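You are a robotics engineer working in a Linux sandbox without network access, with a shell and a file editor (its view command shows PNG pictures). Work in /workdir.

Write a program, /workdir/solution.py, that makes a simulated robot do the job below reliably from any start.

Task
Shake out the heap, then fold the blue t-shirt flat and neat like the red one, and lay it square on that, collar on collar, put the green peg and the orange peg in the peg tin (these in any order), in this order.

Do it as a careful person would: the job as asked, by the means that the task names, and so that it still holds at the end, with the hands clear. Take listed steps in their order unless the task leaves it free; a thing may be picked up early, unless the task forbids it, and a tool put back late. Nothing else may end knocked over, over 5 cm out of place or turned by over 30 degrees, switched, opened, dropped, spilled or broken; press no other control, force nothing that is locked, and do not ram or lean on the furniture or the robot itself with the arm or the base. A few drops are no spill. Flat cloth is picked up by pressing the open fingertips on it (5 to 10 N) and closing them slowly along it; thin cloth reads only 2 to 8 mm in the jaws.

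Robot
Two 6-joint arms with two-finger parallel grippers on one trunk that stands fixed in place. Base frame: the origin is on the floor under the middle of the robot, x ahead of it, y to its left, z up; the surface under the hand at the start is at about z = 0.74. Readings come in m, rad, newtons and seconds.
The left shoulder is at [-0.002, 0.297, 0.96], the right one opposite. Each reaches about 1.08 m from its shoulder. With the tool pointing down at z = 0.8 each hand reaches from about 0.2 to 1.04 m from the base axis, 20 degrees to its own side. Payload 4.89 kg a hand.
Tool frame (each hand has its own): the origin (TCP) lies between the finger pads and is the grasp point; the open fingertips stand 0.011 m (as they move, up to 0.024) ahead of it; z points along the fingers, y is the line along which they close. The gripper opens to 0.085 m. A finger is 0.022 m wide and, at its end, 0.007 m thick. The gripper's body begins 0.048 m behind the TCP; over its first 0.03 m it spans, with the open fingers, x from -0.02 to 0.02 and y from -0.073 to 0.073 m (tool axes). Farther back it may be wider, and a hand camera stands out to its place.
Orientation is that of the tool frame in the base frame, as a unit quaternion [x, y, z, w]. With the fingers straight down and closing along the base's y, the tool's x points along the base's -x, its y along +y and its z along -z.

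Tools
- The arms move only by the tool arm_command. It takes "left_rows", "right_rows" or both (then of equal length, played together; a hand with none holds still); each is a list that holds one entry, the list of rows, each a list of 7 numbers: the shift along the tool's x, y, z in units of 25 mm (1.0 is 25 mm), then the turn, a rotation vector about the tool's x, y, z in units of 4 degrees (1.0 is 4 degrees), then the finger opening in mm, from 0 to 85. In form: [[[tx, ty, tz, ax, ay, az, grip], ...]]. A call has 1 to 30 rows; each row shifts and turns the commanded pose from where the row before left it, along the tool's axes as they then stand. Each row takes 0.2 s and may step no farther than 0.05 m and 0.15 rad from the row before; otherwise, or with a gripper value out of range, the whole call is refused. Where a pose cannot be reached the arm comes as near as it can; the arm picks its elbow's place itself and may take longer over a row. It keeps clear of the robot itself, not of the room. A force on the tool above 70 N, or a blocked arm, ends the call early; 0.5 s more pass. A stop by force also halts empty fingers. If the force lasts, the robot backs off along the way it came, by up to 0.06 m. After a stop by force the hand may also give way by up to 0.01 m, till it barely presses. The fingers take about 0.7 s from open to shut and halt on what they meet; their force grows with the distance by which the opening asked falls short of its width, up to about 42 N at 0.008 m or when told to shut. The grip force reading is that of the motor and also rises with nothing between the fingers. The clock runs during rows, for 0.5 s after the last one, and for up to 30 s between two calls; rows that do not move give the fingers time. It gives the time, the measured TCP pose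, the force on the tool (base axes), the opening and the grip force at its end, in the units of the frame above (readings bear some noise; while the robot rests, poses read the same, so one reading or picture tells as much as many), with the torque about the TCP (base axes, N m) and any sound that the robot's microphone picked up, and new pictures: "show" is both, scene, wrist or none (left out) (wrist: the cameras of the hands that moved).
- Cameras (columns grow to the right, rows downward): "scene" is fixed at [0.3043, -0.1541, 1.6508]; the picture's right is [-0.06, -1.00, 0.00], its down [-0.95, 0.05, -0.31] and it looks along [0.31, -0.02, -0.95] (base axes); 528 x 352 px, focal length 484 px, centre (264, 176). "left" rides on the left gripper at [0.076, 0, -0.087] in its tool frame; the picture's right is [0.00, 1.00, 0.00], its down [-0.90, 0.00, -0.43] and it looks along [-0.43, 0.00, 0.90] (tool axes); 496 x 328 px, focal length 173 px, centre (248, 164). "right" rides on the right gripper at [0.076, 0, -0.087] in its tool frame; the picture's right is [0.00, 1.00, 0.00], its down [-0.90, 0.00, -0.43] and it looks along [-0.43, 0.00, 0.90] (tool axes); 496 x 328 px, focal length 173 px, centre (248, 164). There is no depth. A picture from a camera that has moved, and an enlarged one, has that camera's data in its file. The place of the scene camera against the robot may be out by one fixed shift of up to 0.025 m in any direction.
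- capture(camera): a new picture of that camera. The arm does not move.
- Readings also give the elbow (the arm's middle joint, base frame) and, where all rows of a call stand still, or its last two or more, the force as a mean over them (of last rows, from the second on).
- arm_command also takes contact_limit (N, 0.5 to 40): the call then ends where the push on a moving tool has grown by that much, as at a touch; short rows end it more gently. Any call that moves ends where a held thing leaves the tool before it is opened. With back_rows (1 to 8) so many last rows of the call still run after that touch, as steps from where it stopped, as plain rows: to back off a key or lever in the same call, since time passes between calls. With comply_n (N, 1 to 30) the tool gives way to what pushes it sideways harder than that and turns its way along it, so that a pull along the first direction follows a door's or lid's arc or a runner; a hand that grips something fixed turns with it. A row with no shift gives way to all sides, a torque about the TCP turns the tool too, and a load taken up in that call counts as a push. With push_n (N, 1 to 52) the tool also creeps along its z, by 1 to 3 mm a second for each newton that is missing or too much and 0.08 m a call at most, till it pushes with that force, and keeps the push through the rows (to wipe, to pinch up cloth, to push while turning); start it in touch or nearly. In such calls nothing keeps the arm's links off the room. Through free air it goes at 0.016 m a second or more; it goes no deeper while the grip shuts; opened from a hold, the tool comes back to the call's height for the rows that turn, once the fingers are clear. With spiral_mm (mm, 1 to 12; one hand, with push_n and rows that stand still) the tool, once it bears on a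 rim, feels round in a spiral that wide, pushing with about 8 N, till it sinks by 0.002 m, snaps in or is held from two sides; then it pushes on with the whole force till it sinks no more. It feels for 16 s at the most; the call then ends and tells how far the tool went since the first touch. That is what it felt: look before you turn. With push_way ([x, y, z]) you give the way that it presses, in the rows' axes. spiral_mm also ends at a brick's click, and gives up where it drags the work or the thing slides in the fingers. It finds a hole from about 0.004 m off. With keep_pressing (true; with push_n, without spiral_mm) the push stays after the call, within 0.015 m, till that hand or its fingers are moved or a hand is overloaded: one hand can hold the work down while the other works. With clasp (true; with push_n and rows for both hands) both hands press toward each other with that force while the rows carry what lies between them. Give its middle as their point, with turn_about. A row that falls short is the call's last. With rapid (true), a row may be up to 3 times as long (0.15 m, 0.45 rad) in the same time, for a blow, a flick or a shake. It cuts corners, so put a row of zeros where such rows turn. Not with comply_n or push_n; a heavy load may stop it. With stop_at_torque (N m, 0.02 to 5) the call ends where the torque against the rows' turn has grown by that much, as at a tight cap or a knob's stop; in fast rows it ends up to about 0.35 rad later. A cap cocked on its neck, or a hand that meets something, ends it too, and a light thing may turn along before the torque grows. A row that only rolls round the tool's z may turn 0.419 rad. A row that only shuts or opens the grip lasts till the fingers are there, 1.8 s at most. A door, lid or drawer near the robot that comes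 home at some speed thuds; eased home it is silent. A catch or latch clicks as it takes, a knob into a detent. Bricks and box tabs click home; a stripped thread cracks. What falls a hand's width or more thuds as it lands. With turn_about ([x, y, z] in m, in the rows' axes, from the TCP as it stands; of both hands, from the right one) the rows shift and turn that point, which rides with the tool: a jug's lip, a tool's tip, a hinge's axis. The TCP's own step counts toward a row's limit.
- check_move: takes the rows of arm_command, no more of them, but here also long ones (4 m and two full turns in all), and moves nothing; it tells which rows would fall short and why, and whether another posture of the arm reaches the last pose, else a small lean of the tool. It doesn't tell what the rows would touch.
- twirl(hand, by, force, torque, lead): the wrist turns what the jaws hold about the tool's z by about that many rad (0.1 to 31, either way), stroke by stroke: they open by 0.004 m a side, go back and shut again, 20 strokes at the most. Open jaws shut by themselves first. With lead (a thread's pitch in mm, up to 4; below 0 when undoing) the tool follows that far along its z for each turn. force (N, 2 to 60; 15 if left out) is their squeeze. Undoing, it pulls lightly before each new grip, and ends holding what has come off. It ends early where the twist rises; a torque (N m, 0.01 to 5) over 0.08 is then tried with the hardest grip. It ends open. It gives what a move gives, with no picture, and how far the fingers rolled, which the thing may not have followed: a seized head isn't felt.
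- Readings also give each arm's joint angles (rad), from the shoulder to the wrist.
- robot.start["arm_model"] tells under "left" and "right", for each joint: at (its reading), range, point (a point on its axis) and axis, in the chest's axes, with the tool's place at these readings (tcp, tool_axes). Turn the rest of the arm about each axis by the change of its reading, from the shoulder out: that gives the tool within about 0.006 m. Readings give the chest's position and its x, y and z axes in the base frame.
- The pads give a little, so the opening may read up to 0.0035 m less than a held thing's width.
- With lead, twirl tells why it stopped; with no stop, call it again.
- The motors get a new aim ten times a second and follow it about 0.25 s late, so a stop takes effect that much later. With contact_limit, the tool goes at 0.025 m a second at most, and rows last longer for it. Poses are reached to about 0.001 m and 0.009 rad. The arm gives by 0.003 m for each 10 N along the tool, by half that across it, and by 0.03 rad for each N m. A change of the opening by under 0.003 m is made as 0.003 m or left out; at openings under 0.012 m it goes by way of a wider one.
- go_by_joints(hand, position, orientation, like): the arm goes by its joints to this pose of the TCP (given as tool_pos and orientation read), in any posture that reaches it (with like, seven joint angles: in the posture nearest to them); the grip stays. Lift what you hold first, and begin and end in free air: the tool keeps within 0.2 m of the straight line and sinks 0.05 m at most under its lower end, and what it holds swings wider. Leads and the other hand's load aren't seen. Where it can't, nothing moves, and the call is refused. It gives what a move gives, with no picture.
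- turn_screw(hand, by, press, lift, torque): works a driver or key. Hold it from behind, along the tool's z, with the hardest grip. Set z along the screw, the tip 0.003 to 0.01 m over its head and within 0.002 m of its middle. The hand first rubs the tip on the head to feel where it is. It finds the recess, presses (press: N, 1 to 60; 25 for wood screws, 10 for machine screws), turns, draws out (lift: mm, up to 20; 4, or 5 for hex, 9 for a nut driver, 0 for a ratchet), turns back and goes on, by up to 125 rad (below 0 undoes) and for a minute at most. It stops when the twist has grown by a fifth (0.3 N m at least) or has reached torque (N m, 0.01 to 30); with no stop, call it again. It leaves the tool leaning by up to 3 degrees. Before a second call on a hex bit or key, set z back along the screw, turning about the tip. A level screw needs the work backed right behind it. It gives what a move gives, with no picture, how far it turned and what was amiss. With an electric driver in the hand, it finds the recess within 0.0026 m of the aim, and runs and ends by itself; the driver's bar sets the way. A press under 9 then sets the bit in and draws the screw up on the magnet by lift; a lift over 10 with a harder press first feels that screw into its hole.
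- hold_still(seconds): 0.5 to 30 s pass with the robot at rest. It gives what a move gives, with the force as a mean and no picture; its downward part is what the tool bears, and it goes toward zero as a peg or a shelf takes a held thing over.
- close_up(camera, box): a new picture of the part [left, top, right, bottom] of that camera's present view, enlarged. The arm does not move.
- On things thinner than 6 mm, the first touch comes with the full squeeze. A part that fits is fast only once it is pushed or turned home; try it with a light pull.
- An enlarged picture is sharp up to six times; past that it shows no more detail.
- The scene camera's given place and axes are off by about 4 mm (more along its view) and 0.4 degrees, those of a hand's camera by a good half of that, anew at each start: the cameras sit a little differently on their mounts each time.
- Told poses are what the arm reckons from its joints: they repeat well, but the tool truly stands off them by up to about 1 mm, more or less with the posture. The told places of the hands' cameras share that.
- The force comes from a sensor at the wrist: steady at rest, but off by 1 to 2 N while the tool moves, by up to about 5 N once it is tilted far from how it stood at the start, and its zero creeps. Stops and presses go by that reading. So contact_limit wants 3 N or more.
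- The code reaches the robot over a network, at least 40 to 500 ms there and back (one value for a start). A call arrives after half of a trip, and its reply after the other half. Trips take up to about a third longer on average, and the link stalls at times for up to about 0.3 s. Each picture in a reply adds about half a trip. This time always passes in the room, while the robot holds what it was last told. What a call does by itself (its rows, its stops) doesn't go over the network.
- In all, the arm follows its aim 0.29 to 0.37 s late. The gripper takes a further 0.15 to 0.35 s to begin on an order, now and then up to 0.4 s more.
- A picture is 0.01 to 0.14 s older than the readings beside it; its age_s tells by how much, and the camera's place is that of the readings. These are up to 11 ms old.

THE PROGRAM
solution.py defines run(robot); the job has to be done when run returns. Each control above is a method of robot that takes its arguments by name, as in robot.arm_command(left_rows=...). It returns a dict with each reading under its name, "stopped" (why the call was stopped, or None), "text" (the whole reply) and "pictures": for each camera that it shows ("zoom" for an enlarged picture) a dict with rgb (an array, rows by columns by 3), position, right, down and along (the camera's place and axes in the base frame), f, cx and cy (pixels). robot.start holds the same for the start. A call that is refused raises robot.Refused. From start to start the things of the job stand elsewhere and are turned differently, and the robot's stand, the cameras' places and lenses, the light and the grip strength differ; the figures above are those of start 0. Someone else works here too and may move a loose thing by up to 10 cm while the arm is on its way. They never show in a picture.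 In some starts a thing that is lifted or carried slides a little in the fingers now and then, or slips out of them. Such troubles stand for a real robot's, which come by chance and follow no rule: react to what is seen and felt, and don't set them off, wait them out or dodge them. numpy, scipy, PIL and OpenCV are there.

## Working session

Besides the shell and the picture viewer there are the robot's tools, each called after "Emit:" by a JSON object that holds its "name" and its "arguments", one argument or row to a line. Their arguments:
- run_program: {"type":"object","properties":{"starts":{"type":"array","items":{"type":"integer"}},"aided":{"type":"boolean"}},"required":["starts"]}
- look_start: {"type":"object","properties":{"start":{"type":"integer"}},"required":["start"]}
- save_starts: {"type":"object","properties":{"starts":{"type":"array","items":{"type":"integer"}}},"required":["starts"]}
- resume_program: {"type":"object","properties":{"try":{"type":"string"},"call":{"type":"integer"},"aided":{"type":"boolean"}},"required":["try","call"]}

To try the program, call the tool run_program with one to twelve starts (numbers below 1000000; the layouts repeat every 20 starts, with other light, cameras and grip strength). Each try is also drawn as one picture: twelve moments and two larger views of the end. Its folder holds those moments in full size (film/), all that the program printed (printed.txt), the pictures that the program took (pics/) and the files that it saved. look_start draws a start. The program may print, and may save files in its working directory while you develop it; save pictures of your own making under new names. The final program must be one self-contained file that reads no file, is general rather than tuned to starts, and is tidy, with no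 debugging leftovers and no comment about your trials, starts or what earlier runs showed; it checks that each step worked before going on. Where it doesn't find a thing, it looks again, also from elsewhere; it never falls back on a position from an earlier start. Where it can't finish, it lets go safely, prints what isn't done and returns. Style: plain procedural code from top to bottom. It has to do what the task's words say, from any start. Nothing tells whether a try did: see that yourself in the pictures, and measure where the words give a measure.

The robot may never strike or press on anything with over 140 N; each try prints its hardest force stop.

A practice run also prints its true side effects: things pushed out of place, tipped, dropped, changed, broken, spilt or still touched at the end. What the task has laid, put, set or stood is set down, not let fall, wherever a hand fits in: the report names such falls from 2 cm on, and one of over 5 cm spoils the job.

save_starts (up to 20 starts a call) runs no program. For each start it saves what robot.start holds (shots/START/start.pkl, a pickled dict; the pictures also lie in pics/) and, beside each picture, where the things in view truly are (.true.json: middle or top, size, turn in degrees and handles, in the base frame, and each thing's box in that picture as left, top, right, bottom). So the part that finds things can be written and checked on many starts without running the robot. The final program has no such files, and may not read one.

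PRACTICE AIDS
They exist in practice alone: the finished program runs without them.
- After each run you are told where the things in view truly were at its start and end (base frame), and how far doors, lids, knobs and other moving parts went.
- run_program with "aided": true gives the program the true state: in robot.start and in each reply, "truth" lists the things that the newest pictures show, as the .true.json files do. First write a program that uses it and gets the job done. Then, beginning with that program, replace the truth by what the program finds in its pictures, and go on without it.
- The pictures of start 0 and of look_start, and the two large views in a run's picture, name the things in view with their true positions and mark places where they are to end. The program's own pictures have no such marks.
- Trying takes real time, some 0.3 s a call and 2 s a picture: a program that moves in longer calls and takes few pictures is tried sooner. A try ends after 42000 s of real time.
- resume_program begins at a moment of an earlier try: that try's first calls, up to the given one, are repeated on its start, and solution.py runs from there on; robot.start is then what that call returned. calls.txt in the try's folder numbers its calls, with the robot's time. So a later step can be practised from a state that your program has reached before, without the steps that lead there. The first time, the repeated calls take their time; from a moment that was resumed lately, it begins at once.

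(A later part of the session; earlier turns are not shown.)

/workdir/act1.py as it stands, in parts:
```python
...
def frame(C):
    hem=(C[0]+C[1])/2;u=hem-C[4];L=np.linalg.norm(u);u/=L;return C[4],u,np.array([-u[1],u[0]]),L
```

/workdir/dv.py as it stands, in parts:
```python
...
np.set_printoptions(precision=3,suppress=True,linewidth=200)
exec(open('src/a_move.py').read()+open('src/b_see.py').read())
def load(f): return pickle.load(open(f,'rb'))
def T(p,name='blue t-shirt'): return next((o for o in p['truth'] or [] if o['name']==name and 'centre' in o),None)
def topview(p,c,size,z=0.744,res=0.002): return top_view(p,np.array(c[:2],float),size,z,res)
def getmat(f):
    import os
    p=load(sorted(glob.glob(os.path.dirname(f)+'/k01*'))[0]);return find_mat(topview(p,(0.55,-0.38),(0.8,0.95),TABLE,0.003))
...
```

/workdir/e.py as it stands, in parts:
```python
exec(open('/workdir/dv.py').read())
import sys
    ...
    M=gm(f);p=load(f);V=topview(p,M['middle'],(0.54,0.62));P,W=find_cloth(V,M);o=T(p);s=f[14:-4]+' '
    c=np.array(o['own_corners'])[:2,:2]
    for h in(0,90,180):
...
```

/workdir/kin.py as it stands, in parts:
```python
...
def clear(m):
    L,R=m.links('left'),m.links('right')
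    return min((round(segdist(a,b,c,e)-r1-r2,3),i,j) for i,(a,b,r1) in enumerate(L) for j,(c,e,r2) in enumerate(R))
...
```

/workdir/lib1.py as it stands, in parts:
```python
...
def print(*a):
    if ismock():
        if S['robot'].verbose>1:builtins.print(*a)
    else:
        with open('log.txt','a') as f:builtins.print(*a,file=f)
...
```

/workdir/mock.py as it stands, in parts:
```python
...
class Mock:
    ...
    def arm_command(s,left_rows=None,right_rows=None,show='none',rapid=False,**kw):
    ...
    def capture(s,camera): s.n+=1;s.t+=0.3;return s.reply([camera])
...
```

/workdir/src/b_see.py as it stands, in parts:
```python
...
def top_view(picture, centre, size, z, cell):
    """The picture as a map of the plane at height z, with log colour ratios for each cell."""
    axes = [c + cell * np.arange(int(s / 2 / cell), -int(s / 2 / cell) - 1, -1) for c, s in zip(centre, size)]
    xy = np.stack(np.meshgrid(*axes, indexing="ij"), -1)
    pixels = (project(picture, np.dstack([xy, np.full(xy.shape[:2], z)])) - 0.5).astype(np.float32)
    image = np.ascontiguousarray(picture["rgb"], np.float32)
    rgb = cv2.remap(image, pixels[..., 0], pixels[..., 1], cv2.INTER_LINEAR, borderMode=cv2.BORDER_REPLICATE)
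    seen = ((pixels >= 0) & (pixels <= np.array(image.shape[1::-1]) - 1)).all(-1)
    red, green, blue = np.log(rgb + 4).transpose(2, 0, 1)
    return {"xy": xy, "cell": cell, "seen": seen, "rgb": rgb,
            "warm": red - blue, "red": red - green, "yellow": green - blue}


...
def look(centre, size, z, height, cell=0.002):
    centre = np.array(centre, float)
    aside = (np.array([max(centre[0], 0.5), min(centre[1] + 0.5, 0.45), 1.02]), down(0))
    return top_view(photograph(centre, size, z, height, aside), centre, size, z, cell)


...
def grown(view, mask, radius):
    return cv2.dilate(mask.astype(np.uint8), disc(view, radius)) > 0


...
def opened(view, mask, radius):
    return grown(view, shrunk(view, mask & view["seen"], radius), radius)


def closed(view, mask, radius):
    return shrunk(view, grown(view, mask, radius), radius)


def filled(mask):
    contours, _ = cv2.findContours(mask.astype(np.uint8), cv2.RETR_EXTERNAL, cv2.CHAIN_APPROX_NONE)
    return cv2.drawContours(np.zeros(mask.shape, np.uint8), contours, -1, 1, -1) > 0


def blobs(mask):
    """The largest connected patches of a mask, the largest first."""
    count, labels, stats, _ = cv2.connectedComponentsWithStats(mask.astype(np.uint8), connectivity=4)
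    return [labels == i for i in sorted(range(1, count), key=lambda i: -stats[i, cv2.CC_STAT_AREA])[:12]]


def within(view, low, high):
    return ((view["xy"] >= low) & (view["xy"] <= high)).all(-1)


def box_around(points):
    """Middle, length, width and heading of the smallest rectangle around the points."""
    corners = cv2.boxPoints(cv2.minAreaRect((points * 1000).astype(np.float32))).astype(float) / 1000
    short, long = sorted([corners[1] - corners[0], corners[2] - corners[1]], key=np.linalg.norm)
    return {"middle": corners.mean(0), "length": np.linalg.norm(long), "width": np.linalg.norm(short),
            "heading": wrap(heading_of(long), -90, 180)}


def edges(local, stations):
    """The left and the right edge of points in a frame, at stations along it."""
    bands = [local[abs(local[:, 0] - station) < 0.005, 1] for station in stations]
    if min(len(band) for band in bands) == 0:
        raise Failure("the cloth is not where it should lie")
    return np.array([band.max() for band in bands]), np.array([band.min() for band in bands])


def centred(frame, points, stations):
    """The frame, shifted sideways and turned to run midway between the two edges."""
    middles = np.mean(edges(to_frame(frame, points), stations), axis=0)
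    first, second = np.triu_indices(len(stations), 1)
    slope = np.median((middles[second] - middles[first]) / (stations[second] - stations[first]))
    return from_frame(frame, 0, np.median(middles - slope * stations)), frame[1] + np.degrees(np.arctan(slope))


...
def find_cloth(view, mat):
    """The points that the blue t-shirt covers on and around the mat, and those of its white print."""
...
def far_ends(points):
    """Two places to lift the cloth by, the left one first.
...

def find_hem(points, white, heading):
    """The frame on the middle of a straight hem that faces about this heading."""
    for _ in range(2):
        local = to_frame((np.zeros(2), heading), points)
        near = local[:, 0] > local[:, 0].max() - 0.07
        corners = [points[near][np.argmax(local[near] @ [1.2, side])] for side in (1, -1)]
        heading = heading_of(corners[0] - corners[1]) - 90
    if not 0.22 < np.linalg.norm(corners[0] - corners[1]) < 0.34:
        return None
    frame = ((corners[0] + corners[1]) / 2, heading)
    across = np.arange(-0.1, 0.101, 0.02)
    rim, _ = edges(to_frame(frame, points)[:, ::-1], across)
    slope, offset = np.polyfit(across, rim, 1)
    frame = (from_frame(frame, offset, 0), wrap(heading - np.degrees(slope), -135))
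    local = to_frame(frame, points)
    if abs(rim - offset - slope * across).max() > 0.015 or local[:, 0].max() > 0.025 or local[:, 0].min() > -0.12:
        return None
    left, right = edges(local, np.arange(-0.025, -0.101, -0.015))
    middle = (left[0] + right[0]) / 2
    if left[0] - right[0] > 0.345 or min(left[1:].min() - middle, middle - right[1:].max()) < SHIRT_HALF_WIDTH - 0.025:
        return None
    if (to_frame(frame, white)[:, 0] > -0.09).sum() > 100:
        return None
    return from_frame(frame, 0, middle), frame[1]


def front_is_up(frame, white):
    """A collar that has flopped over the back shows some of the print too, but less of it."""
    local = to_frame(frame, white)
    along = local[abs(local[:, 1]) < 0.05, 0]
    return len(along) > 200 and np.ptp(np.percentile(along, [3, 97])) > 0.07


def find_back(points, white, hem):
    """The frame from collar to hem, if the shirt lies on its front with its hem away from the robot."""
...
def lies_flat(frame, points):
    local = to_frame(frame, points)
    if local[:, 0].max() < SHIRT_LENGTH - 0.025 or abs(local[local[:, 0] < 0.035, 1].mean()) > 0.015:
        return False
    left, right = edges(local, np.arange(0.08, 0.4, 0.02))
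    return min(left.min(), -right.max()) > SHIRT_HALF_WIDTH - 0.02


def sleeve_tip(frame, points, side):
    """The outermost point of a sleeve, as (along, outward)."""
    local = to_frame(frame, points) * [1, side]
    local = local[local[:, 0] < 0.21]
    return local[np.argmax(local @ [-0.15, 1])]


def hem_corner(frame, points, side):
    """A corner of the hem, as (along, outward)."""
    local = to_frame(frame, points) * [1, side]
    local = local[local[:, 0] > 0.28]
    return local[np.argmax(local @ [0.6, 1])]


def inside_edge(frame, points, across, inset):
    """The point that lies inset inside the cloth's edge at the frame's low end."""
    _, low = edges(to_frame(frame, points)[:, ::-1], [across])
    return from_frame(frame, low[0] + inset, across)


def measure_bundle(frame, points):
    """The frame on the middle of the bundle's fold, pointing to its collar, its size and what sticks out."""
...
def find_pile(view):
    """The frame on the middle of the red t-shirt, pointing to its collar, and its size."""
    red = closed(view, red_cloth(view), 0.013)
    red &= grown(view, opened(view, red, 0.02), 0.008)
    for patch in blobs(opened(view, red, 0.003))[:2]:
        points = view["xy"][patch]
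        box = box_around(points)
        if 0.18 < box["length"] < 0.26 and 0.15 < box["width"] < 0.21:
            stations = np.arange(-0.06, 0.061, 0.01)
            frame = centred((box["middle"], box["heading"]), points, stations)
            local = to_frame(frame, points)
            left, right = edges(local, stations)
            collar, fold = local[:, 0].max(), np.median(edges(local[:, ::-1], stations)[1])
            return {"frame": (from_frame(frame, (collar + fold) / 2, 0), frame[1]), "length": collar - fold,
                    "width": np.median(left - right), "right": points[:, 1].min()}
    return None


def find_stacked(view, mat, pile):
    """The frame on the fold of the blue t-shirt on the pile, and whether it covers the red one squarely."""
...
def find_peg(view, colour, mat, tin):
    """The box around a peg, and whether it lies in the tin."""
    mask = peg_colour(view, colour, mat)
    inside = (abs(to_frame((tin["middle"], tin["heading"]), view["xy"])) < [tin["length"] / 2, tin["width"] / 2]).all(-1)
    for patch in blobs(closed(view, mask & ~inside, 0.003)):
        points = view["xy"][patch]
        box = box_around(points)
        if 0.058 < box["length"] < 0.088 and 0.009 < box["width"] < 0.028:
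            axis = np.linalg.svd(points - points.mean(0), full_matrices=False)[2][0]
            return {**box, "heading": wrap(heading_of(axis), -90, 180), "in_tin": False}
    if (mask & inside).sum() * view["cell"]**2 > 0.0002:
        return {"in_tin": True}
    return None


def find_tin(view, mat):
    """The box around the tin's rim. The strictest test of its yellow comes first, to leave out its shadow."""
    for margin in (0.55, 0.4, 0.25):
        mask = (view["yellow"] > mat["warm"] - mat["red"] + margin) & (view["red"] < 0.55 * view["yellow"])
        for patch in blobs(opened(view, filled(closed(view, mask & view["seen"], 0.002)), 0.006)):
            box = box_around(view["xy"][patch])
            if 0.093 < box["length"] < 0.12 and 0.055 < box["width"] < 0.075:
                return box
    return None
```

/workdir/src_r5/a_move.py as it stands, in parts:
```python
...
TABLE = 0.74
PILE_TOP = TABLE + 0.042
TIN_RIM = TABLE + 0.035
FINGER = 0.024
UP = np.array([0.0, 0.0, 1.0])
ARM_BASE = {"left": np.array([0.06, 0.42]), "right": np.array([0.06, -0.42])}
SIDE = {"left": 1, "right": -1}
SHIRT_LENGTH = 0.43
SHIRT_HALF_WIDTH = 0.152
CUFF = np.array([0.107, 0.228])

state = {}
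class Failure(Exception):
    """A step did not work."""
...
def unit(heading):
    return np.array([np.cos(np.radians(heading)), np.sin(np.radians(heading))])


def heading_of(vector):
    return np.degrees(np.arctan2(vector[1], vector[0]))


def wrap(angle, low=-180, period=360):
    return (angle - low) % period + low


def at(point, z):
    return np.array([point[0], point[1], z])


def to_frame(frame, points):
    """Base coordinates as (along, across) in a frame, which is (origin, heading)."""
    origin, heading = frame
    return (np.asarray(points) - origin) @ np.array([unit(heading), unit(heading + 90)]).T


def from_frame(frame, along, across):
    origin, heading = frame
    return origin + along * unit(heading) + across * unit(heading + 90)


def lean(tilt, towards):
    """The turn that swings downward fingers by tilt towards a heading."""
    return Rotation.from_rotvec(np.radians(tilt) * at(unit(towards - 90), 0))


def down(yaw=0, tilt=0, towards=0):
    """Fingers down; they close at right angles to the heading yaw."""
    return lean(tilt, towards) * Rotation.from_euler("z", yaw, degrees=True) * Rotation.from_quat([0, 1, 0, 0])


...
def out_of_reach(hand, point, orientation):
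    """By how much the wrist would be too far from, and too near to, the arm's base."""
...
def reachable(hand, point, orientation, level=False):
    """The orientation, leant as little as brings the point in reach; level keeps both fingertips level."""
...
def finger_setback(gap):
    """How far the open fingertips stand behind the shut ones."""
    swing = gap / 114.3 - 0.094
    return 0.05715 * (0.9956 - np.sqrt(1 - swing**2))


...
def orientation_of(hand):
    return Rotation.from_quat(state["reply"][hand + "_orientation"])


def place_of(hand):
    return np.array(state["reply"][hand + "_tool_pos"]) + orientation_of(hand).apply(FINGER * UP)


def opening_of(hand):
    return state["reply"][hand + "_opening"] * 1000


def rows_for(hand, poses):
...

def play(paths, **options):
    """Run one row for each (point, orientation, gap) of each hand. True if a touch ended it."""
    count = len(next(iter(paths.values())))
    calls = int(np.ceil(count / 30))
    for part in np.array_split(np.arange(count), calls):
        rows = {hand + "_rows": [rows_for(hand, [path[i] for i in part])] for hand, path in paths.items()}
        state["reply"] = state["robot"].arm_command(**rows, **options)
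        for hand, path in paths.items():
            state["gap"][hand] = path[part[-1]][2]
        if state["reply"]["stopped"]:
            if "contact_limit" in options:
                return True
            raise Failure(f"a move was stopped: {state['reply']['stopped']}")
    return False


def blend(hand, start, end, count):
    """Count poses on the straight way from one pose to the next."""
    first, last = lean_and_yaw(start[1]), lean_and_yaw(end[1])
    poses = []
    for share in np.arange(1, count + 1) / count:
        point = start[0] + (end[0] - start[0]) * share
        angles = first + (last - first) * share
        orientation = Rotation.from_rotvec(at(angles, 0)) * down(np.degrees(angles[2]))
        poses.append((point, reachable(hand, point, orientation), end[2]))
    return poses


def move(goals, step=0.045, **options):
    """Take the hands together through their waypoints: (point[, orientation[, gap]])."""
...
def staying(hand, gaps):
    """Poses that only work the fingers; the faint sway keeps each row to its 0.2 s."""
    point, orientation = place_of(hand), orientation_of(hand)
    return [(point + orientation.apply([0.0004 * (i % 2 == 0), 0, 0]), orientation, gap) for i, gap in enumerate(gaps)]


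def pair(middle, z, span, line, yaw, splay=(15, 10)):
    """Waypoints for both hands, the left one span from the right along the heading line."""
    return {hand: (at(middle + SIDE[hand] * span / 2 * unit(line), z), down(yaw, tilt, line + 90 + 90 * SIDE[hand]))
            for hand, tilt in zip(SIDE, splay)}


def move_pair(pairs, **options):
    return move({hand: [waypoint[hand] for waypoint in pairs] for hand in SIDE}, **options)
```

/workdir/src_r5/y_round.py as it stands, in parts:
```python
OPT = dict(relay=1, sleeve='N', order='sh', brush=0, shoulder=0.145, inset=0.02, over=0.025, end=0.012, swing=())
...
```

```bash
cd /workdir && python3 e.py peg '010*262/k1[7-9]*' '010*262/k2*' '010*270/k1[5-9]*' '010*273/k1[6-9]*' '010*273/k20*' '010*274/k1[6-9]*' '010*274/k2*' '008*/k*_pegs' '008*/k*_tin'
```

```text
220/k05_pegs | [-0. -1.] 0 0.100 0.055 | [0. 1.] -0 0.072 0.018 | [0. 0.] -0 0.072 0.017
220/k07_pegs | [ 0. -0.] 0 0.099 0.057 | IN | [0. 1.] -0 0.072 0.018
220/k09_tin | [-1. -1.] 0 0.098 0.059 | IN | IN
226/k05_pegs | None | None | None
226/k07_pegs | [-1.  2.] 0 0.096 0.056 | IN | [-3.  1.] -0 0.072 0.018
226/k09_tin | [-4.  0.] 1 0.099 0.057 | IN | IN
229/k05_pegs | [ 5. -6.] 0 0.099 0.059 | [ 2. -3.] -0 0.071 0.018 | [ 3. -4.] -0 0.071 0.016
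229/k07_pegs | [ 2. -4.] 0 0.098 0.058 | IN | [ 2. -3.] 0 0.071 0.018
229/k09_tin | [ 1. -4.] 0 0.097 0.057 | IN | IN
237/k05_pegs | None | None | None
237/k07_pegs | [-2.  4.] 0 0.098 0.057 | IN | [-2.  1.] 0 0.073 0.018
237/k09_tin | [-2.  3.] 0 0.096 0.056 | IN | IN
262/k17_look | [-3. -1.] -2 0.101 0.057 | [-3.  1.] 0 0.071 0.019 | [-2. -0.] 0 0.071 0.017
262/k18_look | [-3. -1.] -2 0.101 0.059 | [-3.  1.] 0 0.071 0.019 | [-2. -0.] 0 0.071 0.017
262/k19_peg | [-2. -1.] -1 0.100 0.058 | IN | [-2. -0.] 0 0.071 0.017
262/k20_look | [-3. -2.] -1 0.100 0.056 | IN | [-2. -1.] 0 0.071 0.017
262/k21_peg | [-4. -2.] 0 0.097 0.056 | IN | IN
270/k15_look | [-2. -5.] 0 0.102 0.060 | [-1. -1.] -0 0.071 0.019 | [-2. -3.] 0 0.071 0.017
270/k16_look | [-2. -5.] 0 0.099 0.060 | [-1. -1.] -0 0.071 0.019 | [-1. -3.] 0 0.071 0.016
270/k17_peg | [-1. -4.] 0 0.099 0.060 | IN | [-1. -3.] 0 0.071 0.017
270/k18_look | [-2. -5.] 0 0.099 0.060 | IN | [-2. -3.] 0 0.071 0.016
270/k19_peg | [-2. -4.] 0 0.098 0.060 | IN | IN
273/k16_look | [2. 1.] 0 0.098 0.063 | [2. 2.] -1 0.073 0.020 | [1. 1.] 0 0.072 0.017
273/k17_look | [7. 2.] 7 0.102 0.056 | [2. 2.] -1 0.073 0.020 | [1. 1.] 0 0.072 0.017
273/k18_peg | [11.  5.] 12 0.103 0.055 | IN | [1. 1.] 0 0.072 0.017
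273/k19_look | [2. 3.] 1 0.102 0.063 | IN | [1. 1.] 0 0.072 0.017
273/k20_peg | [3. 3.] -0 0.096 0.062 | IN | IN
274/k16_look | [-2.  0.] 0 0.101 0.062 | [-2. -1.] 0 0.073 0.019 | [-2. -1.] 0 0.072 0.017
274/k17_look | [-1.  0.] 2 0.102 0.061 | [-2. -1.] 0 0.073 0.019 | [-2. -1.] 1 0.072 0.017
274/k18_look | [-2.  0.] 0 0.101 0.062 | [-3. -0.] -0 0.073 0.019 | [-2. -1.] -0 0.072 0.017
274/k19_peg | [-2. -0.] 0 0.102 0.062 | IN | [-2. -1.] 0 0.072 0.017
274/k20_look | [-4.  2.] -3 0.102 0.056 | IN | [-1. -1.] 1 0.072 0.017
274/k21_look | [-1.  0.] 0 0.103 0.063 | IN | [-2. -0.] 0 0.072 0.020
274/k22_look | [-2.  0.] 0 0.101 0.062 | IN | [-2. -1.] -0 0.072 0.017
274/k23_peg | [-2.  0.] 0 0.101 0.062 | IN | IN
```

```bash
cd /workdir && python3 - <<'E'
s=open('src/b_see.py').read()
i=s.index("def find_tin")
s=s[:i]+'''def find_tin(view, mat):
    """The box around the tin's rim. Shadows blur its yellow, so the best of several outlines is taken."""
    misfit, best = 0.025, None
    for margin in np.arange(0.15, 0.7, 0.05):
        mask = (view["yellow"] > mat["warm"] - mat["red"] + margin) & (view["red"] < 0.55 * view["yellow"])
        for patch in blobs(opened(view, filled(closed(view, mask & view["seen"], 0.002)), 0.006))[:4]:
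            box = box_around(view["xy"][patch])
            empty = 1 - patch.sum() * view["cell"]**2 / max(box["length"] * box["width"], 1e-6)
            error = abs(box["length"] - TIN_SIZE[0]) + abs(box["width"] - TIN_SIZE[1]) + 0.1 * abs(empty)
            if error < misfit:
                misfit, best = error, box
    return best
'''
open('src/b_see.py','w').write(s)
s=open('src/a_move.py').read()
s=s.replace("TIN_RIM = TABLE + 0.035\n","TIN_RIM = TABLE + 0.035\nTIN_SIZE = (0.1, 0.06)\n")
open('src/a_move.py','w').write(s)
E
python3 e.py peg '010*262/k1[7-9]*' '010*262/k2*' '010*270/k1[5-9]*' '010*273/k1[6-9]*' '010*273/k20*' '010*274/k1[6-9]*' '010*274/k2*' '008*/k*_pegs' '008*/k*_tin' | cut -d'|' -f1,2 | paste - - -
cat > t.py <<'E'
exec(open('/workdir/dv.py').read())
import re
src=open('src/b_see.py').read()
f0=src[src.index('def find_hem'):src.index('def front_is_up')].replace("    return from_frame(frame, 0, middle), frame[1]","    global INFO;INFO=np.round([abs(rim - offset - slope * across).max(),local[:,0].max(),np.degrees(slope)/1000],3)\n    return from_frame(frame, 0, middle), frame[1]");exec(f0)
for f in sorted(glob.glob('data/010*/k0[45]_lay1.pkl')+glob.glob('data/009*/k*_lay1.pkl')+glob.glob('data/010*/k0[567]_hem.pkl')):
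    M=getmat(f);p=load(f);V=topview(p,M['middle'],(0.54,0.62),0.745,0.002);P,W=find_cloth(V,M);c=np.array(T(p)['own_corners'])[:2,:2].mean(0)
    for h in(0,90,180):
        x=find_hem(P,W,h)
        if x:
            L=to_frame(x,W);a=L[abs(L[:,1])<0.05,0]
            print(f[14:17],'true' if np.linalg.norm(x[0]-c)<0.04 else 'FALSE',INFO,len(a),np.ptp(np.percentile(a,[3,97])).round(3) if len(a) else 0,end=' | ')
E
python3 t.py
```

```text
220/k05_pegs | [-0. -1.] 0 0.100 0.057 	220/k07_pegs | [ 1. -0.] 0 0.099 0.060 	220/k09_tin | [-0. -1.] 0 0.099 0.060 
226/k05_pegs | [ -2. -10.] 0 0.089 0.060 	226/k07_pegs | [-1.  0.] 0 0.099 0.060 	226/k09_tin | [-3.  1.] 1 0.100 0.060 
229/k05_pegs | [ 4. -5.] 0 0.100 0.060 	229/k07_pegs | [ 2. -4.] -2 0.100 0.059 	229/k09_tin | [ 3. -4.] 0 0.099 0.060 
237/k05_pegs | [-1. -9.] 0 0.089 0.061 	237/k07_pegs | [-2.  1.] 0 0.102 0.061 	237/k09_tin | [-2.  1.] 0 0.101 0.061 
262/k17_look | [-3. -1.] 0 0.101 0.061 	262/k18_look | [-3. -2.] 0 0.100 0.060 	262/k19_peg | [-3. -1.] -2 0.102 0.061 
262/k20_look | [-2. -2.] 0 0.100 0.061 	262/k21_peg | [-4. -1.] -2 0.101 0.061 	270/k15_look | [-1. -5.] 0 0.102 0.061 
270/k16_look | [-2. -5.] 0 0.099 0.060 	270/k17_peg | [-1. -4.] 0 0.100 0.060 	270/k18_look | [-1. -6.] 0 0.101 0.061 
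270/k19_peg | [-2. -4.] 0 0.099 0.060 	273/k16_look | [2. 1.] 1 0.100 0.063 	273/k17_look | [2. 2.] 1 0.103 0.063 
273/k18_peg | [3. 3.] 0 0.103 0.064 	273/k19_look | [2. 3.] 0 0.102 0.063 	273/k20_peg | [3. 3.] 0 0.103 0.064 
274/k16_look | [-2.  0.] 0 0.101 0.062 	274/k17_look | [-2.  0.] 0 0.103 0.064 	274/k18_look | [-2.  1.] 0 0.102 0.062 
274/k19_peg | [-2. -0.] 0 0.102 0.062 	274/k20_look | [-1.  0.] 0 0.103 0.064 	274/k21_look | [0. 1.] 0 0.101 0.060 
274/k22_look | [-2.  0.] 0 0.101 0.062 	274/k23_peg | [-2.  0.] 0 0.101 0.062 	
240 true [ 0.003  0.002 -0.001] 1753 0.096 | 245 true [ 0.002  0.002 -0.001] 1681 0.087 | 246 true [0.002 0.001 0.   ] 795 0.042 | 247 true [ 0.002  0.002 -0.001] 692 0.035 | 249 true [0.003 0.002 0.001] 882 0.042 | 249 FALSE [ 0.012  0.014 -0.002] 0 0 | 252 true [ 0.002  0.002 -0.001] 907 0.047 | 253 true [ 0.003  0.002 -0.001] 796 0.051 | 255 true [ 0.003  0.002 -0.   ] 708 0.035 | 256 true [0.003 0.002 0.   ] 689 0.036 | 257 true [ 0.004  0.004 -0.   ] 1665 0.085 | 258 true [ 0.003  0.002 -0.   ] 720 0.036 | 259 true [ 0.003  0.005 -0.003] 1741 0.092 | 261 true [ 0.004  0.003 -0.001] 789 0.039 | 261 FALSE [ 0.011  0.022 -0.007] 0 0 | 262 true [0.002 0.002 0.   ] 716 0.036 | 262 true [0.002 0.01  0.001] 0 0 | 262 true [0.003 0.006 0.003] 0 0 | 262 FALSE [0.013 0.013 0.001] 0 0 | 263 true [ 0.002  0.002 -0.   ] 713 0.037 | 263 true [0.003 0.002 0.   ] 0 0 | 263 FALSE [0.015 0.015 0.003] 0 0 | 264 true [ 0.003  0.002 -0.001] 731 0.035 | 264 true [0.002 0.002 0.   ] 0 0 | 270 true [ 0.001  0.001 -0.003] 690 0.034 | 270 true [ 0.002  0.002 -0.002] 0 0 | 271 true [0.005 0.002 0.   ] 1519 0.082 | 271 true [ 0.002  0.009 -0.003] 1263 0.073 | 273 true [ 0.004  0.002 -0.   ] 905 0.045 | 273 true [0.001 0.001 0.   ] 0 0 | 274 true [ 0.003  0.002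 -0.   ] 737 0.04 | 274 true [ 0.003  0.003 -0.001] 0 0 | 275 true [ 0.004  0.005 -0.001] 744 0.04 | 275 true [0.    0.006 0.   ] 0 0 | 276 true [ 0.003  0.002 -0.003] 796 0.043 | 276 true [ 0.003  0.006 -0.003] 0 0 | 277 true [ 0.004  0.003 -0.001] 713 0.035 | 277 true [0.001 0.012 0.003] 0 0 | 277 FALSE [0.013 0.018 0.009] 0 0 | 
```

```bash
cd /workdir && python3 - <<'E'
s=open('src/b_see.py').read()
s=s.replace("slope * across).max() > 0.015","slope * across).max() > 0.009").replace("[3, 97])) > 0.07","[3, 97])) > 0.061")
s=s.replace("""    red, green, blue = np.log""","""    seen[[0, -1]] = seen[:, [0, -1]] = False
    red, green, blue = np.log""")
s=s.replace("""def within(view""",'''def in_full_view(view, patch):
    return view["seen"][grown(view, patch, 0.003)].all()


def within(view''')
s=s.replace("if error < misfit:","if error < misfit and in_full_view(view, patch):")
s=s.replace('''if 0.058 < box["length"] < 0.088 and 0.009 < box["width"] < 0.028:''','''if 0.058 < box["length"] < 0.088 and 0.009 < box["width"] < 0.028 and in_full_view(view, patch):''')
s=s.replace('''if 0.18 < box["length"] < 0.26 and 0.15 < box["width"] < 0.21:''','''if 0.18 < box["length"] < 0.26 and 0.15 < box["width"] < 0.21 and in_full_view(view, patch):''')
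open('src/b_see.py','w').write(s)

s=open('src/a_move.py').read()
i=s.index("def play(");j=s.index("def blend(")
s=s[:i]+'''def play(paths, **options):
    """Run one row for each (point, orientation, gap) of each hand. True if a touch ended it."""
    count = len(next(iter(paths.values())))
    for part in np.array_split(np.arange(count), int(np.ceil(count / 30))):
        rows = {hand + "_rows": [rows_for(hand, [path[i] for i in part])] for hand, path in paths.items()}
        try:
            state["reply"] = state["robot"].arm_command(**rows, **options)
        except state["robot"].Refused as refusal:
            raise Failure(f"a move was refused: {refusal}")
        for hand, path in paths.items():
            state["gap"][hand] = path[part[-1]][2]
        if state["reply"]["stopped"]:
            if "contact_limit" in options:
                return True
            raise Failure(f"a move was stopped: {state['reply']['stopped']}")
        short = max(np.linalg.norm(place_of(hand) - path[part[-1]][0]) for hand, path in paths.items())
        if short > 0.02 and "push_n" not in options:
            raise Failure("an arm fell short of its goal")
    return False


'''+s[j:]
s=s.replace("CUFF = np.array([0.107, 0.228])\n","")
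open('src/a_move.py','w').write(s)
E
cat > src/c_cloth.py <<'E'


# ---------------------------------------------------------------- handling cloth

def holds_cloth(hands):
    return all(1.2 < opening_of(hand) < 30 for hand in hands)


def check_hold(hands):
    if not holds_cloth(hands):
        raise Failure("the cloth slipped out of the fingers")


def release(ways, gap=30):
    """Open the fingers, then lift each hand off by its shift."""
    paths = {}
    for hand, way in ways.items():
        points = [place_of(hand) + np.multiply(way, share) for share in (0.2, 0.55, 1)]
        paths[hand] = staying(hand, [gap] * 5) + [(p, reachable(hand, p, orientation_of(hand)), gap) for p in points]
    play(paths)


def let_go(place):
    """After a mishap: set down around place whatever the hands still hold, and lift them clear."""
    shut = [hand for hand in SIDE if state["gap"][hand] < 15]
    try:
        if shut and max(place_of(hand)[2] for hand in shut) > TABLE + 0.03:
            shift = place - np.mean([place_of(hand)[:2] for hand in shut], axis=0)
            move({hand: [(at(place_of(hand)[:2] + shift, z),) for z in (max(place_of(hand)[2], 0.86), TABLE + 0.06)]
                  for hand in shut})
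            move({hand: [(at(place_of(hand), TABLE + 0.012),)] for hand in shut}, contact_limit=6)
    except Failure as failure:
        print(f"While setting down, {failure}.")
    release({hand: 0.08 * UP * (place_of(hand)[2] < 0.95) for hand in SIDE}, 36)


def pinch(grips, gap=36, thickness=0.003, clearance=0.07):
    """Press the open fingertips on the cloth at each (point, orientation) and shut them slowly."""
    goals = {}
    for hand, (point, orientation) in grips.items():
        orientation = reachable(hand, at(point, TABLE), orientation, level=True)
        slant = 0.011 * abs(orientation.apply([1, 0, 0])[2]) + gap / 2000 * abs(orientation.apply([0, 1, 0])[2])
        touch = at(point, TABLE + thickness + 0.003 + slant) + orientation.apply(finger_setback(gap) * UP)
        goals[hand] = [(touch + clearance * UP, orientation, gap), (touch + 0.008 * UP,), (touch,)]
    move(goals)
    gaps = [gap] * 3 + list(np.linspace(gap, 0, 7)[1:]) + [0]
    play({hand: [(place_of(hand), orientation_of(hand), g) for g in gaps] for hand in grips}, push_n=7)
    if holds_cloth(grips):
        return True
    release({hand: 0.07 * UP for hand in grips}, gap)
    return False


def pinch_edge(frame, points, places, inset, orientations, thickness=0.003):
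    """Pinch the edge at the frame's low end, each hand at its place across it; farther in if that fails."""
    for extra in (0, 0.007, 0.014):
        grips = {hand: (inside_edge(frame, points, places[hand], inset + extra), orientations[hand]) for hand in SIDE}
        if pinch(grips, thickness=thickness):
            return
    raise Failure("the edge of the cloth could not be gripped")


def shake():
    """Flick the hanging shirt down and up."""
    shifts = [0.1 * UP * share for share in (-1, -1, 0, 0, -1, -1, 0, 0)]
    play({hand: [(place_of(hand) + shift, orientation_of(hand), 0) for shift in shifts] for hand in SIDE}, rapid=True)
    check_hold(SIDE)


def turn_over(targets, rise, tilt, end_height):
    """Carry the pinched cloth over in an arch to each hand's target, leaning the hand along the way."""
    count = max(7, int(max(np.linalg.norm(target - place_of(hand)[:2]) for hand, target in targets.items()) / 0.027))
    goals = {}
    for hand, target in targets.items():
        start = place_of(hand)
        way = at(target, TABLE + end_height) - start
        goals[hand] = [(start + way * (1 - np.cos(np.pi * share)) / 2 + rise * np.sin(np.pi * share) * UP,
                        lean(tilt[hand] * share, heading_of(-way)) * orientation_of(hand), 0)
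                       for share in np.arange(1, count + 1) / count]
    move(goals, step=0.048)


def hand_span():
    return np.linalg.norm(place_of("left") - place_of("right"))


def look_at_cloth(mat):
    return find_cloth(look(mat["middle"], (0.54, 0.62), TABLE + 0.005, 0.51), mat)


# ---------------------------------------------------------------- spreading the shirt

def front_shows(mat, middle):
    """Whether the scene camera sees the printed side on top of the shirt that the hands have laid."""
    picture = state["robot"].capture(camera="scene")["pictures"]["scene"]
    _, white = find_cloth(top_view(picture, mat["middle"], (0.54, 0.62), TABLE + 0.005, 0.002), mat)
    return front_is_up((middle, 0), white)


def shake_out(mat, ends):
    """Lift the shirt by two ends, stretch and shake it, and lay it on its front. Gives the heading of its hem."""
    x, y = mat["middle"] + [0, 0.02]
    line = heading_of(ends[0] - ends[1])
    grips = {"left": (ends[0], down(line - 180, 12, line - 180)), "right": (ends[1], down(line - 180, 12, line))}
    if not pinch(grips, 40, 0.005, 0.12):
        raise Failure("the t-shirt could not be gripped")
    span, splay = hand_span(), (25, 25)
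    wider = max(span, min(span + 0.04, 0.25))
    move_pair([pair((x, y), 0.98, wider, (line + 90) / 2, (line + 90) / 2 - 180, splay),
               pair((x + 0.05, y), 1.11, max(span, 0.25), 90, -90, splay)])
    taut = move_pair([pair((x + 0.05, y), 1.11, max(span, 0.385), 90, -90, splay)], contact_limit=5)
    span = hand_span() - 0.015 * taut
    shake()
    for way, heading in ((-1, 0), (1, 180)):
        move_pair([pair((x - way * 0.2, y), 1.0, span, 90, -90, splay),
                   pair((x + way * 0.02, y), 0.78, span, 90, -90, (15, 25)),
                   pair((x + way * 0.12, y), 0.763, span, 90, -90, (15, 25))])
        if way == 1 or not front_shows(mat, np.array([x, y])):
            break
        move_pair([pair((x - 0.1, y), 0.95, span, 90, -90, splay), pair((x - 0.16, y), 1.1, span, 90, -90, splay)])
    release({"left": (0, 0.02, 0.08), "right": (0, -0.02, 0.08)})
    return heading


def hang_by_hem(mat, hem, points, front_up, neck):
    """Lift the shirt by its hem and lay it on its front, the hem away from the robot.

    Where that takes half a turn, the hem is laid to the left first. Gives the heading of the hem.
    """
    middle, heading = hem
    turn = wrap(180 * front_up - heading)
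    half_way = abs(turn) > 135
    if half_way:
        turn = -wrap(heading + 90, 0, 180)
    line = (0 if half_way else 90) - turn
    yaw = line if line < 135 else line - 180
    inward = (middle, heading + 180)
    across = np.sign(unit(line) @ unit(heading - 90)) * OPT["hem"]
    grips = pair(middle, TABLE, 0, line, yaw)
    pinch_edge(inward, points, {hand: SIDE[hand] * across for hand in SIDE}, 0.017, {hand: grips[hand][1] for hand in SIDE})
    span = hand_span()

    def hands(point, z, share=1.0):
        return pair(point, z, span, line + share * turn, yaw + share * turn)

    if half_way:
        x, y = min(mat["middle"][0], 0.52), neck[1]
        move_pair([hands((middle + (x, y)) / 2, 0.93, 0.2), hands((x, y), 1.2 if front_up else 1.08, 0.75),
                   hands((x, y), 0.95), hands((x, y + 0.09), 0.8), hands((x, y + 0.15), TABLE + 0.012)])
        release({hand: (0, 0.01, 0.08) for hand in SIDE})
        return 90
    move_pair([hands((middle + (mat["middle"][0], neck[1])) / 2, 0.93, 0.45), hands(neck + [0.07, 0], 1.22)])
    shake()
    move_pair([hands(neck - [0.03, 0], 1.147), hands(neck + [0.31, 0], 0.807), hands(neck + [0.402, 0], TABLE + 0.012)])
    release({hand: (0.01, 0, 0.08) for hand in SIDE})
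    return 0


def hang_by_top(frame, points, places, inset, neck):
    """Lift the shirt by its top edge, shake it and lay it out from the hem towards the robot, the collar at neck."""
    yaw = wrap(frame[1] + 90, 0, 180)
    splay = (15, 5) if abs(places["left"] - places["right"]) > 0.2 else (22, 8)
    orientations = {hand: waypoint[1] for hand, waypoint in pair(neck, TABLE, 0, yaw, yaw, splay).items()}
    pinch_edge(frame, points, places, inset, orientations)
    held = to_frame(frame, [place_of(hand)[:2] for hand in SIDE])
    drop, offset = held[:, 0].mean(), held[:, 1].mean() * np.sign(places["left"])
    span, hang = hand_span() + 0.004, SHIRT_LENGTH - drop

    def hands(along, z):
        return pair(neck + [along, offset], TABLE + z, span, 90, 90, splay)

    move_pair([hands(0.17, 0.24), hands(0.38, hang + 0.11)])
    shake()
    move_pair([hands(SHIRT_LENGTH - 0.005, hang + 0.025), hands(drop + 0.06, 0.08), hands(drop - 0.008, 0.012)])
    release({hand: 0.08 * UP for hand in SIDE})


def rake_out(frame, side):
    """Sweep a sleeve that lies on the back outwards."""
    move({"right": [(at(from_frame(frame, 0.125, side * outward), TABLE + z), down(frame[1] + 90), 45)
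                    for outward, z in ((0.07, 0.08), (0.07, 0.013), (0.2, 0.011), (0.21, 0.08))]}, step=0.025)


def spread(mat, neck):
    """Work the shirt until it lies flat on its front, sleeves out, the collar at neck. Gives its frame and points."""
    heading, hangs, raked = 0, 0, set()
    for _ in range(12):
        points, white = look_at_cloth(mat)
        try:
            hem = next(filter(None, (find_hem(points, white, guess) for guess in (heading, 0, 180, 90))), None)
            frame = hem and find_back(points, white, hem)
            if hem is None:
                heading, hangs = shake_out(mat, far_ends(points)), 0
                continue
            if frame is None:
                heading, hangs = hang_by_hem(mat, hem, points, front_is_up(hem, white), neck - [0.01, 0]), 0
                continue
            tips = {side: sleeve_tip(frame, points, side)[1] for side in (1, -1)}
            if hangs >= (1 if min(tips.values()) > 0.212 else OPT["hangs"]) and lies_flat(frame, points):
                return frame, points
            tucked = [side for side in tips if tips[side] < 0.172 and side not in raked]
            if tucked:
                raked.add(tucked[0])
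                rake_out(frame, tucked[0])
                continue
            places = {hand: side * min(OPT["shoulder"] + 0.012 * hangs, tips[side] - 0.022) for hand, side in SIDE.items()}
            hang_by_top(frame, points, places, 0.018, neck)
            heading, hangs = 0, hangs + 1
        except Failure as failure:
            print(f"While spreading the t-shirt, {failure}.")
            let_go(mat["middle"])
    raise Failure("the t-shirt would not lie flat")


def unfold(mat, heading, neck):
    """Open a fold that came out badly: hang the shirt by its collar, at the end that the heading points to."""
    points, _ = look_at_cloth(mat)
    box = box_around(points)
    frame = (box["middle"], wrap(box["heading"] - heading, -45, 90) + heading + 180)
    frame = (from_frame(frame, to_frame(frame, points)[:, 0].min(), 0), frame[1])
    across = 0.055 * np.sign(unit(frame[1])[0])
    hang_by_top(frame, points, {hand: side * across for hand, side in SIDE.items()}, 0.012, neck)


# ---------------------------------------------------------------- folding

def fold_in(frame, side, grip, target, end_height, brush=0.0):
    """Take the cloth at grip and lay it at target, both as (along, outward) on one side of the frame."""
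    if not pinch({"right": (from_frame(frame, grip[0], side * grip[1]), down(frame[1]))}):
        return
    rise = 0.35 * np.linalg.norm(np.subtract(grip, target))
    turn_over({"right": from_frame(frame, target[0], side * target[1])}, rise, {"right": 28}, end_height)
    inward = at(-side * unit(frame[1] + 90), 0)
    if brush:
        start = place_of("right")
        path = staying("right", [30] * 5)
        path += [(start + inward * a + z * UP, orientation_of("right"), 30)
                 for a, z in ((0.004, 0.008), (brush / 2, 0.008), (brush, 0.01), (brush + 0.01, 0.04), (brush + 0.01, 0.07))]
        play({"right": path})
    else:
        release({"right": 0.03 * inward + 0.07 * UP})


def fold_sleeve(frame, points, side, half):
    local = to_frame(frame, points) * [1, side]
    along = np.median(local[np.linalg.norm(local - sleeve_tip(frame, points, side), axis=1) < 0.035, 0])
    outward = local[abs(local[:, 0] - along) < 0.008, 1].max() - 0.017
    fold_in(frame, side, (along, outward), (min(along, 0.125) - 0.005, 2 * (half + OPT["sl"]) - outward),
            0.014 if side == 1 else 0.02, OPT["brush"])


def fold_hem_corner(frame, points, side, half, length):
    grip = hem_corner(frame, points, side) - [0.022, 0.015]
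    fold_in(frame, side, grip, (length - 0.024, 2 * (half - 0.003) - (SHIRT_HALF_WIDTH - 0.017)), 0.014)


def fold_sides(mat, frame, points, width):
    """Fold both sides in, sleeve and hem corner in turn, to leave a strip of this width. Gives its frame and points."""
    length = np.percentile(to_frame(frame, points)[:, 0], 99.5)
    body, stations = np.arange(0.23, 0.39, 0.02), np.arange(0.05, 0.39, 0.01)
    right_edge = np.median(edges(to_frame(frame, points), body)[1])
    half = width / 2
    for side in (1, -1):
        for _ in range(6):
            left, right = edges(to_frame(frame, points), stations)
            excess = (left if side == 1 else -right) - half
            if excess.max() < 0.017:
                break
            if excess[stations < 0.19].max() > 0.03 or stations[excess.argmax()] < 0.22:
                fold_sleeve(frame, points, side, half)
            else:
                fold_hem_corner(frame, points, side, half, length)
            points, _ = look_at_cloth(mat)
        else:
            raise Failure("a side would not stay folded")
        if side == 1:
            drift = np.clip(np.median(edges(to_frame(frame, points), body)[1]) - right_edge, -0.015, 0.015)
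            half = np.clip(width - (np.median(left) - drift), half - 0.006, half + 0.006)
            frame = (from_frame(frame, 0, drift), frame[1])
    return centred(frame, points, stations), points


def fold_in_half(frame, points):
    """Take the strip by its shoulders and lay them over the hem. Gives the frame where the bundle should lie."""
    length = np.percentile(to_frame(frame, points)[:, 0], 99.5)
    left, right = edges(to_frame(frame, points), [0.045])
    places = {"left": max(left[0] - 0.02, 0.06), "right": min(right[0] + 0.02, -0.06)}
    orientations = {hand: grip_across(hand, frame[1], 0, {"left": 20, "right": 4}) for hand in SIDE}
    pinch_edge(frame, points, places, 0.016, orientations, 0.007)
    drop = np.mean(to_frame(frame, [place_of(hand)[:2] for hand in SIDE])[:, 0])
    back = max(0.015, from_frame(frame, length, 0)[0] - 0.73)
    move({hand: [(place_of(hand) + at(-back * unit(frame[1]), 0.04),)] for hand in SIDE}, step=0.02)
    targets = {hand: from_frame(frame, length - back - drop + OPT["over"], places[hand]) for hand in SIDE}
    turn_over(targets, OPT["rise"], {"left": 0, "right": 15}, 0.02)
    check_hold(SIDE)
    release({hand: at(0.015 * unit(frame[1]), 0.07) for hand in SIDE})
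    return from_frame(frame, length - back - 0.1, 0), frame[1]


# ---------------------------------------------------------------- carrying the folded shirt

def grip_across(hand, heading, tilt, splay):
    """Fingers that close along the heading, lean towards it by tilt and towards the other hand by splay."""
    return lean(tilt, heading) * down(heading + 90, splay[hand], heading - 90 * SIDE[hand])


def room_at(fold):
    """The splay of the hands and the greatest tilt at a fold that keep the left wrist off its base."""
    point = at(from_frame(fold, -0.01, 0.056), PILE_TOP)
    for tilt, left in ((22, 22), (22, 10), (15, 5), (10, 0), (5, -5), (0, -5), (0, -10)):
        splay = {"left": left, "right": 30 - left}
        if out_of_reach("left", point, grip_across("left", fold[1], tilt, splay))[1] <= 0:
            break
    return splay, tilt


def scoop(fold, floor):
    """Slide one finger of each hand under the bundle's fold and shut the other on top of it."""
    splay, tilt = room_at(fold)
    gaps = np.linspace(60, 0, 9)
    approach, closing = {}, {}
    for hand, side in SIDE.items():
        orientation = reachable(hand, at(fold[0], floor), grip_across(hand, fold[1], tilt, splay))
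        jaw = orientation.apply([0, 1, 0])
        jaw *= np.sign(jaw[:2] @ unit(fold[1]))
        z = floor + 0.0015 + 0.007 * jaw[2] + 0.011 * abs(orientation.apply([1, 0, 0])[2])
        points = [at(from_frame(fold, 0.018 - 0.03 * gap / 60, side * 0.056), z) + jaw * max(gap, 12) / 2000
                  + orientation.apply(finger_setback(max(gap, 12)) * UP) for gap in gaps]
        approach[hand] = [(points[0] + 0.08 * UP, orientation, 60), (points[0] + 0.01 * UP,), (points[0],)]
        closing[hand] = [(point, orientation, gap) for point, gap in zip(points[1:], gaps[1:])]
        closing[hand] += [(points[-1] + 0.001 * i * UP, orientation, 0) for i in range(1, 5)]
    move(approach)
    play(closing)
    if not holds_cloth(SIDE):
        raise Failure("the folded t-shirt could not be gripped")


def carry(source, source_floor, target, target_floor, length):
    """Lift the bundle by its fold, touch its collar down at the new place and lay it back from there."""
    scoop(source, source_floor)
    held = to_frame(source, [place_of(hand)[:2] for hand in SIDE])[:, 1]
    hang = length - 0.015

    def hands(fold, along, z, share):
        splay, tilt = room_at(fold)
        return {hand: (at(from_frame(fold, along, across), z), grip_across(hand, fold[1], share * tilt, splay))
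                for hand, across in zip(SIDE, held)}

    move_pair([hands(source, 0.1, source_floor + 0.135, 0.5), hands(source, 0.15, PILE_TOP + hang + 0.035, 0)])
    check_hold(SIDE)
    move_pair([hands(target, hang + 0.012, PILE_TOP + hang + 0.03, 0), hands(target, hang + 0.004, target_floor + hang - 0.02, 0),
               hands(target, 0.07, target_floor + 0.045, 1), hands(target, 0.029, target_floor + 0.014, 1)], step=0.035)
    check_hold(SIDE)
    back = at(-unit(target[1]), 0)
    paths = {}
    for hand in SIDE:
        shifts = [((0.02 * back + 0.014 * UP) * share, 50 * share) for share in np.linspace(0.2, 1, 5)]
        shifts += [(0.021 * back + z * UP, 50) for z in (0.015, 0.022, 0.045, 0.08)]
        paths[hand] = [(place_of(hand) + shift, reachable(hand, place_of(hand) + shift, orientation_of(hand)), gap)
                       for shift, gap in shifts]
    play(paths)
    move({hand: [(place_of(hand) + [0.05, 0.03 * SIDE[hand], 0.08],)] for hand in SIDE})
E
cat > src/d_job.py <<'E'


# ---------------------------------------------------------------- the job

def search(find, name, centre, size, z, height, cell):
    """Look for a thing around a place, and again from higher up and from either side."""
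    for shift, widen in ((0, 1), (0, 1.3), (0.1, 1.3), (-0.1, 1.3)):
        found = find(look(np.add(centre, (0, shift)), np.multiply(size, widen), z, min(height * widen, 0.6), cell))
        if found is not None:
            return found
    raise Failure(f"{name} is not to be seen")


def locate_pile(centre):
    return search(find_pile, "the red t-shirt", centre, (0.36, 0.4), PILE_TOP - 0.007, 0.36, 0.0015)


def locate_bundle(mat, frame):
    points, _ = find_cloth(look(frame[0], (0.38, 0.36), TABLE + 0.018, 0.44, 0.0015), mat)
    return measure_bundle(frame, points)


def is_neat(bundle, pile):
    return (abs(bundle["length"] - pile["length"] - 0.008) < 0.02 and abs(bundle["width"] - pile["width"] - 0.005) < 0.017
            and bundle["excess"] < 0.013 and abs(bundle["askew"]) < 7)


def fold_shirt(mat, pile):
    """Shake the shirt out and fold it to the size of the red one. Gives the frame where the bundle lies."""
    neck = np.array([max(0.3, mat["low"][0] - 0.01), min(mat["middle"][1] + 0.045, pile["right"] - 0.265)])
    for tries_left in (2, 1, 0):
        frame, points = spread(mat, neck)
        collar = 180
        try:
            frame, points = fold_sides(mat, frame, points, pile["width"] + OPT["width"])
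            frame = fold_in_half(frame, points)
            collar = 0
            if is_neat(locate_bundle(mat, frame), pile) or not tries_left:
                return frame
            raise Failure("the bundle came out untidy")
        except Failure as failure:
            print(f"While folding the t-shirt, {failure}.")
            let_go(neck + [0.05, 0])
        try:
            unfold(mat, collar, neck)
        except Failure as failure:
            print(f"While unfolding the t-shirt, {failure}.")
            let_go(mat["middle"])
    raise Failure("the t-shirt could not be folded")


def stack_shirt(mat, frame, pile):
    """Lay the bundle on the red t-shirt, collar on collar; if it lies off, take it back and lay it again."""
    for tries_left in (2, 1, 0):
        pile = locate_pile(pile["frame"][0])
        bundle = locate_bundle(mat, frame)
        length = bundle["length"]
        try:
            carry(bundle["frame"], TABLE, (from_frame(pile["frame"], -length / 2, 0), pile["frame"][1]), PILE_TOP, length)
        except Failure as failure:
            print(f"While carrying the t-shirt, {failure}.")
            let_go(bundle["frame"][0])
            if is_neat(locate_bundle(mat, frame), pile):
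                continue
            raise Failure("the t-shirt came unfolded")
        collar, square = search(lambda view: find_stacked(view, mat, pile), "the folded t-shirt",
                                pile["frame"][0], (0.36, 0.4), PILE_TOP + 0.012, 0.42, 0.0015)
        if square:
            return
        if tries_left:
            carry((from_frame(collar, -length, 0), collar[1]), PILE_TOP, bundle["frame"], TABLE, length)
    raise Failure("the t-shirt does not lie square on the red one")


def do_shirt(mat):
    pile = locate_pile(mat["middle"] + [-0.11, 0.4])
    stack_shirt(mat, fold_shirt(mat, pile), pile)


def lift_peg_into(tin, peg, side, shift):
    """Grip the peg, shift from its middle, and set it down along the tin on one side of its middle line."""
    grip = at(peg["middle"] + shift * unit(peg["heading"]), TABLE + 0.008)
    move({"right": [(grip + 0.09 * UP, down(peg["heading"]), 34), (grip + 0.04 * UP,)]})
    if move({"right": [(grip,)]}, contact_limit=5) and place_of("right")[2] > TABLE + 0.011:
        raise Failure("the fingers met something above the table")
    play({"right": staying("right", [13] * 6)})
    if not 14 < opening_of("right") < 19:
        raise Failure("the fingers missed the peg")
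    heading = wrap(tin["heading"], -45, 180)
    turn = wrap(heading - peg["heading"], -90, 180) + peg["heading"]
    spot = from_frame((tin["middle"], heading), shift, side * 0.0085)
    move({"right": [(at(grip, TIN_RIM + 0.05),), (at(spot, TIN_RIM + 0.05), down(heading, 8, heading + 90 * side)),
                    (at(spot, TIN_RIM + 0.02),)]})
    move({"right": [(at(spot, TABLE + 0.015),)]}, contact_limit=4)
    if place_of("right")[2] > TIN_RIM - 0.002:
        raise Failure("the peg met the rim")
    play({"right": staying("right", [22] * 5)})
    move({"right": [(at(spot, TIN_RIM + 0.05),)]}, step=0.025)


def put_peg(mat, colour, side):
    around, size = mat["middle"] + [0.08, 0.39], (0.26, 0.36)
    for shift in (0, 0, 0.007, -0.007, 0, None):
        tin = search(lambda view: find_tin(view, mat), "the peg tin", around, size, TIN_RIM, 0.28, 0.001)
        peg = search(lambda view: find_peg(view, colour, mat, tin), f"the {colour} peg", around, size, TABLE + 0.012, 0.3, 0.001)
        if peg["in_tin"]:
            return
        if shift is None:
            raise Failure(f"the {colour} peg would not go into the tin")
        try:
            lift_peg_into(tin, peg, side, shift)
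        except Failure as failure:
            print(f"While moving the {colour} peg, {failure}.")
            let_go(peg["middle"])


def run(robot):
    state.update(robot=robot, reply=robot.start, gap={hand: 85 for hand in SIDE})
    mat = search(find_mat, "the heap on its mat", (0.52, -0.37), (0.8, 0.92), TABLE, 0.57, 0.003)
    do_shirt(mat)
    put_peg(mat, "green", -1)
    put_peg(mat, "orange", 1)
E
```

```text
(no output)
```

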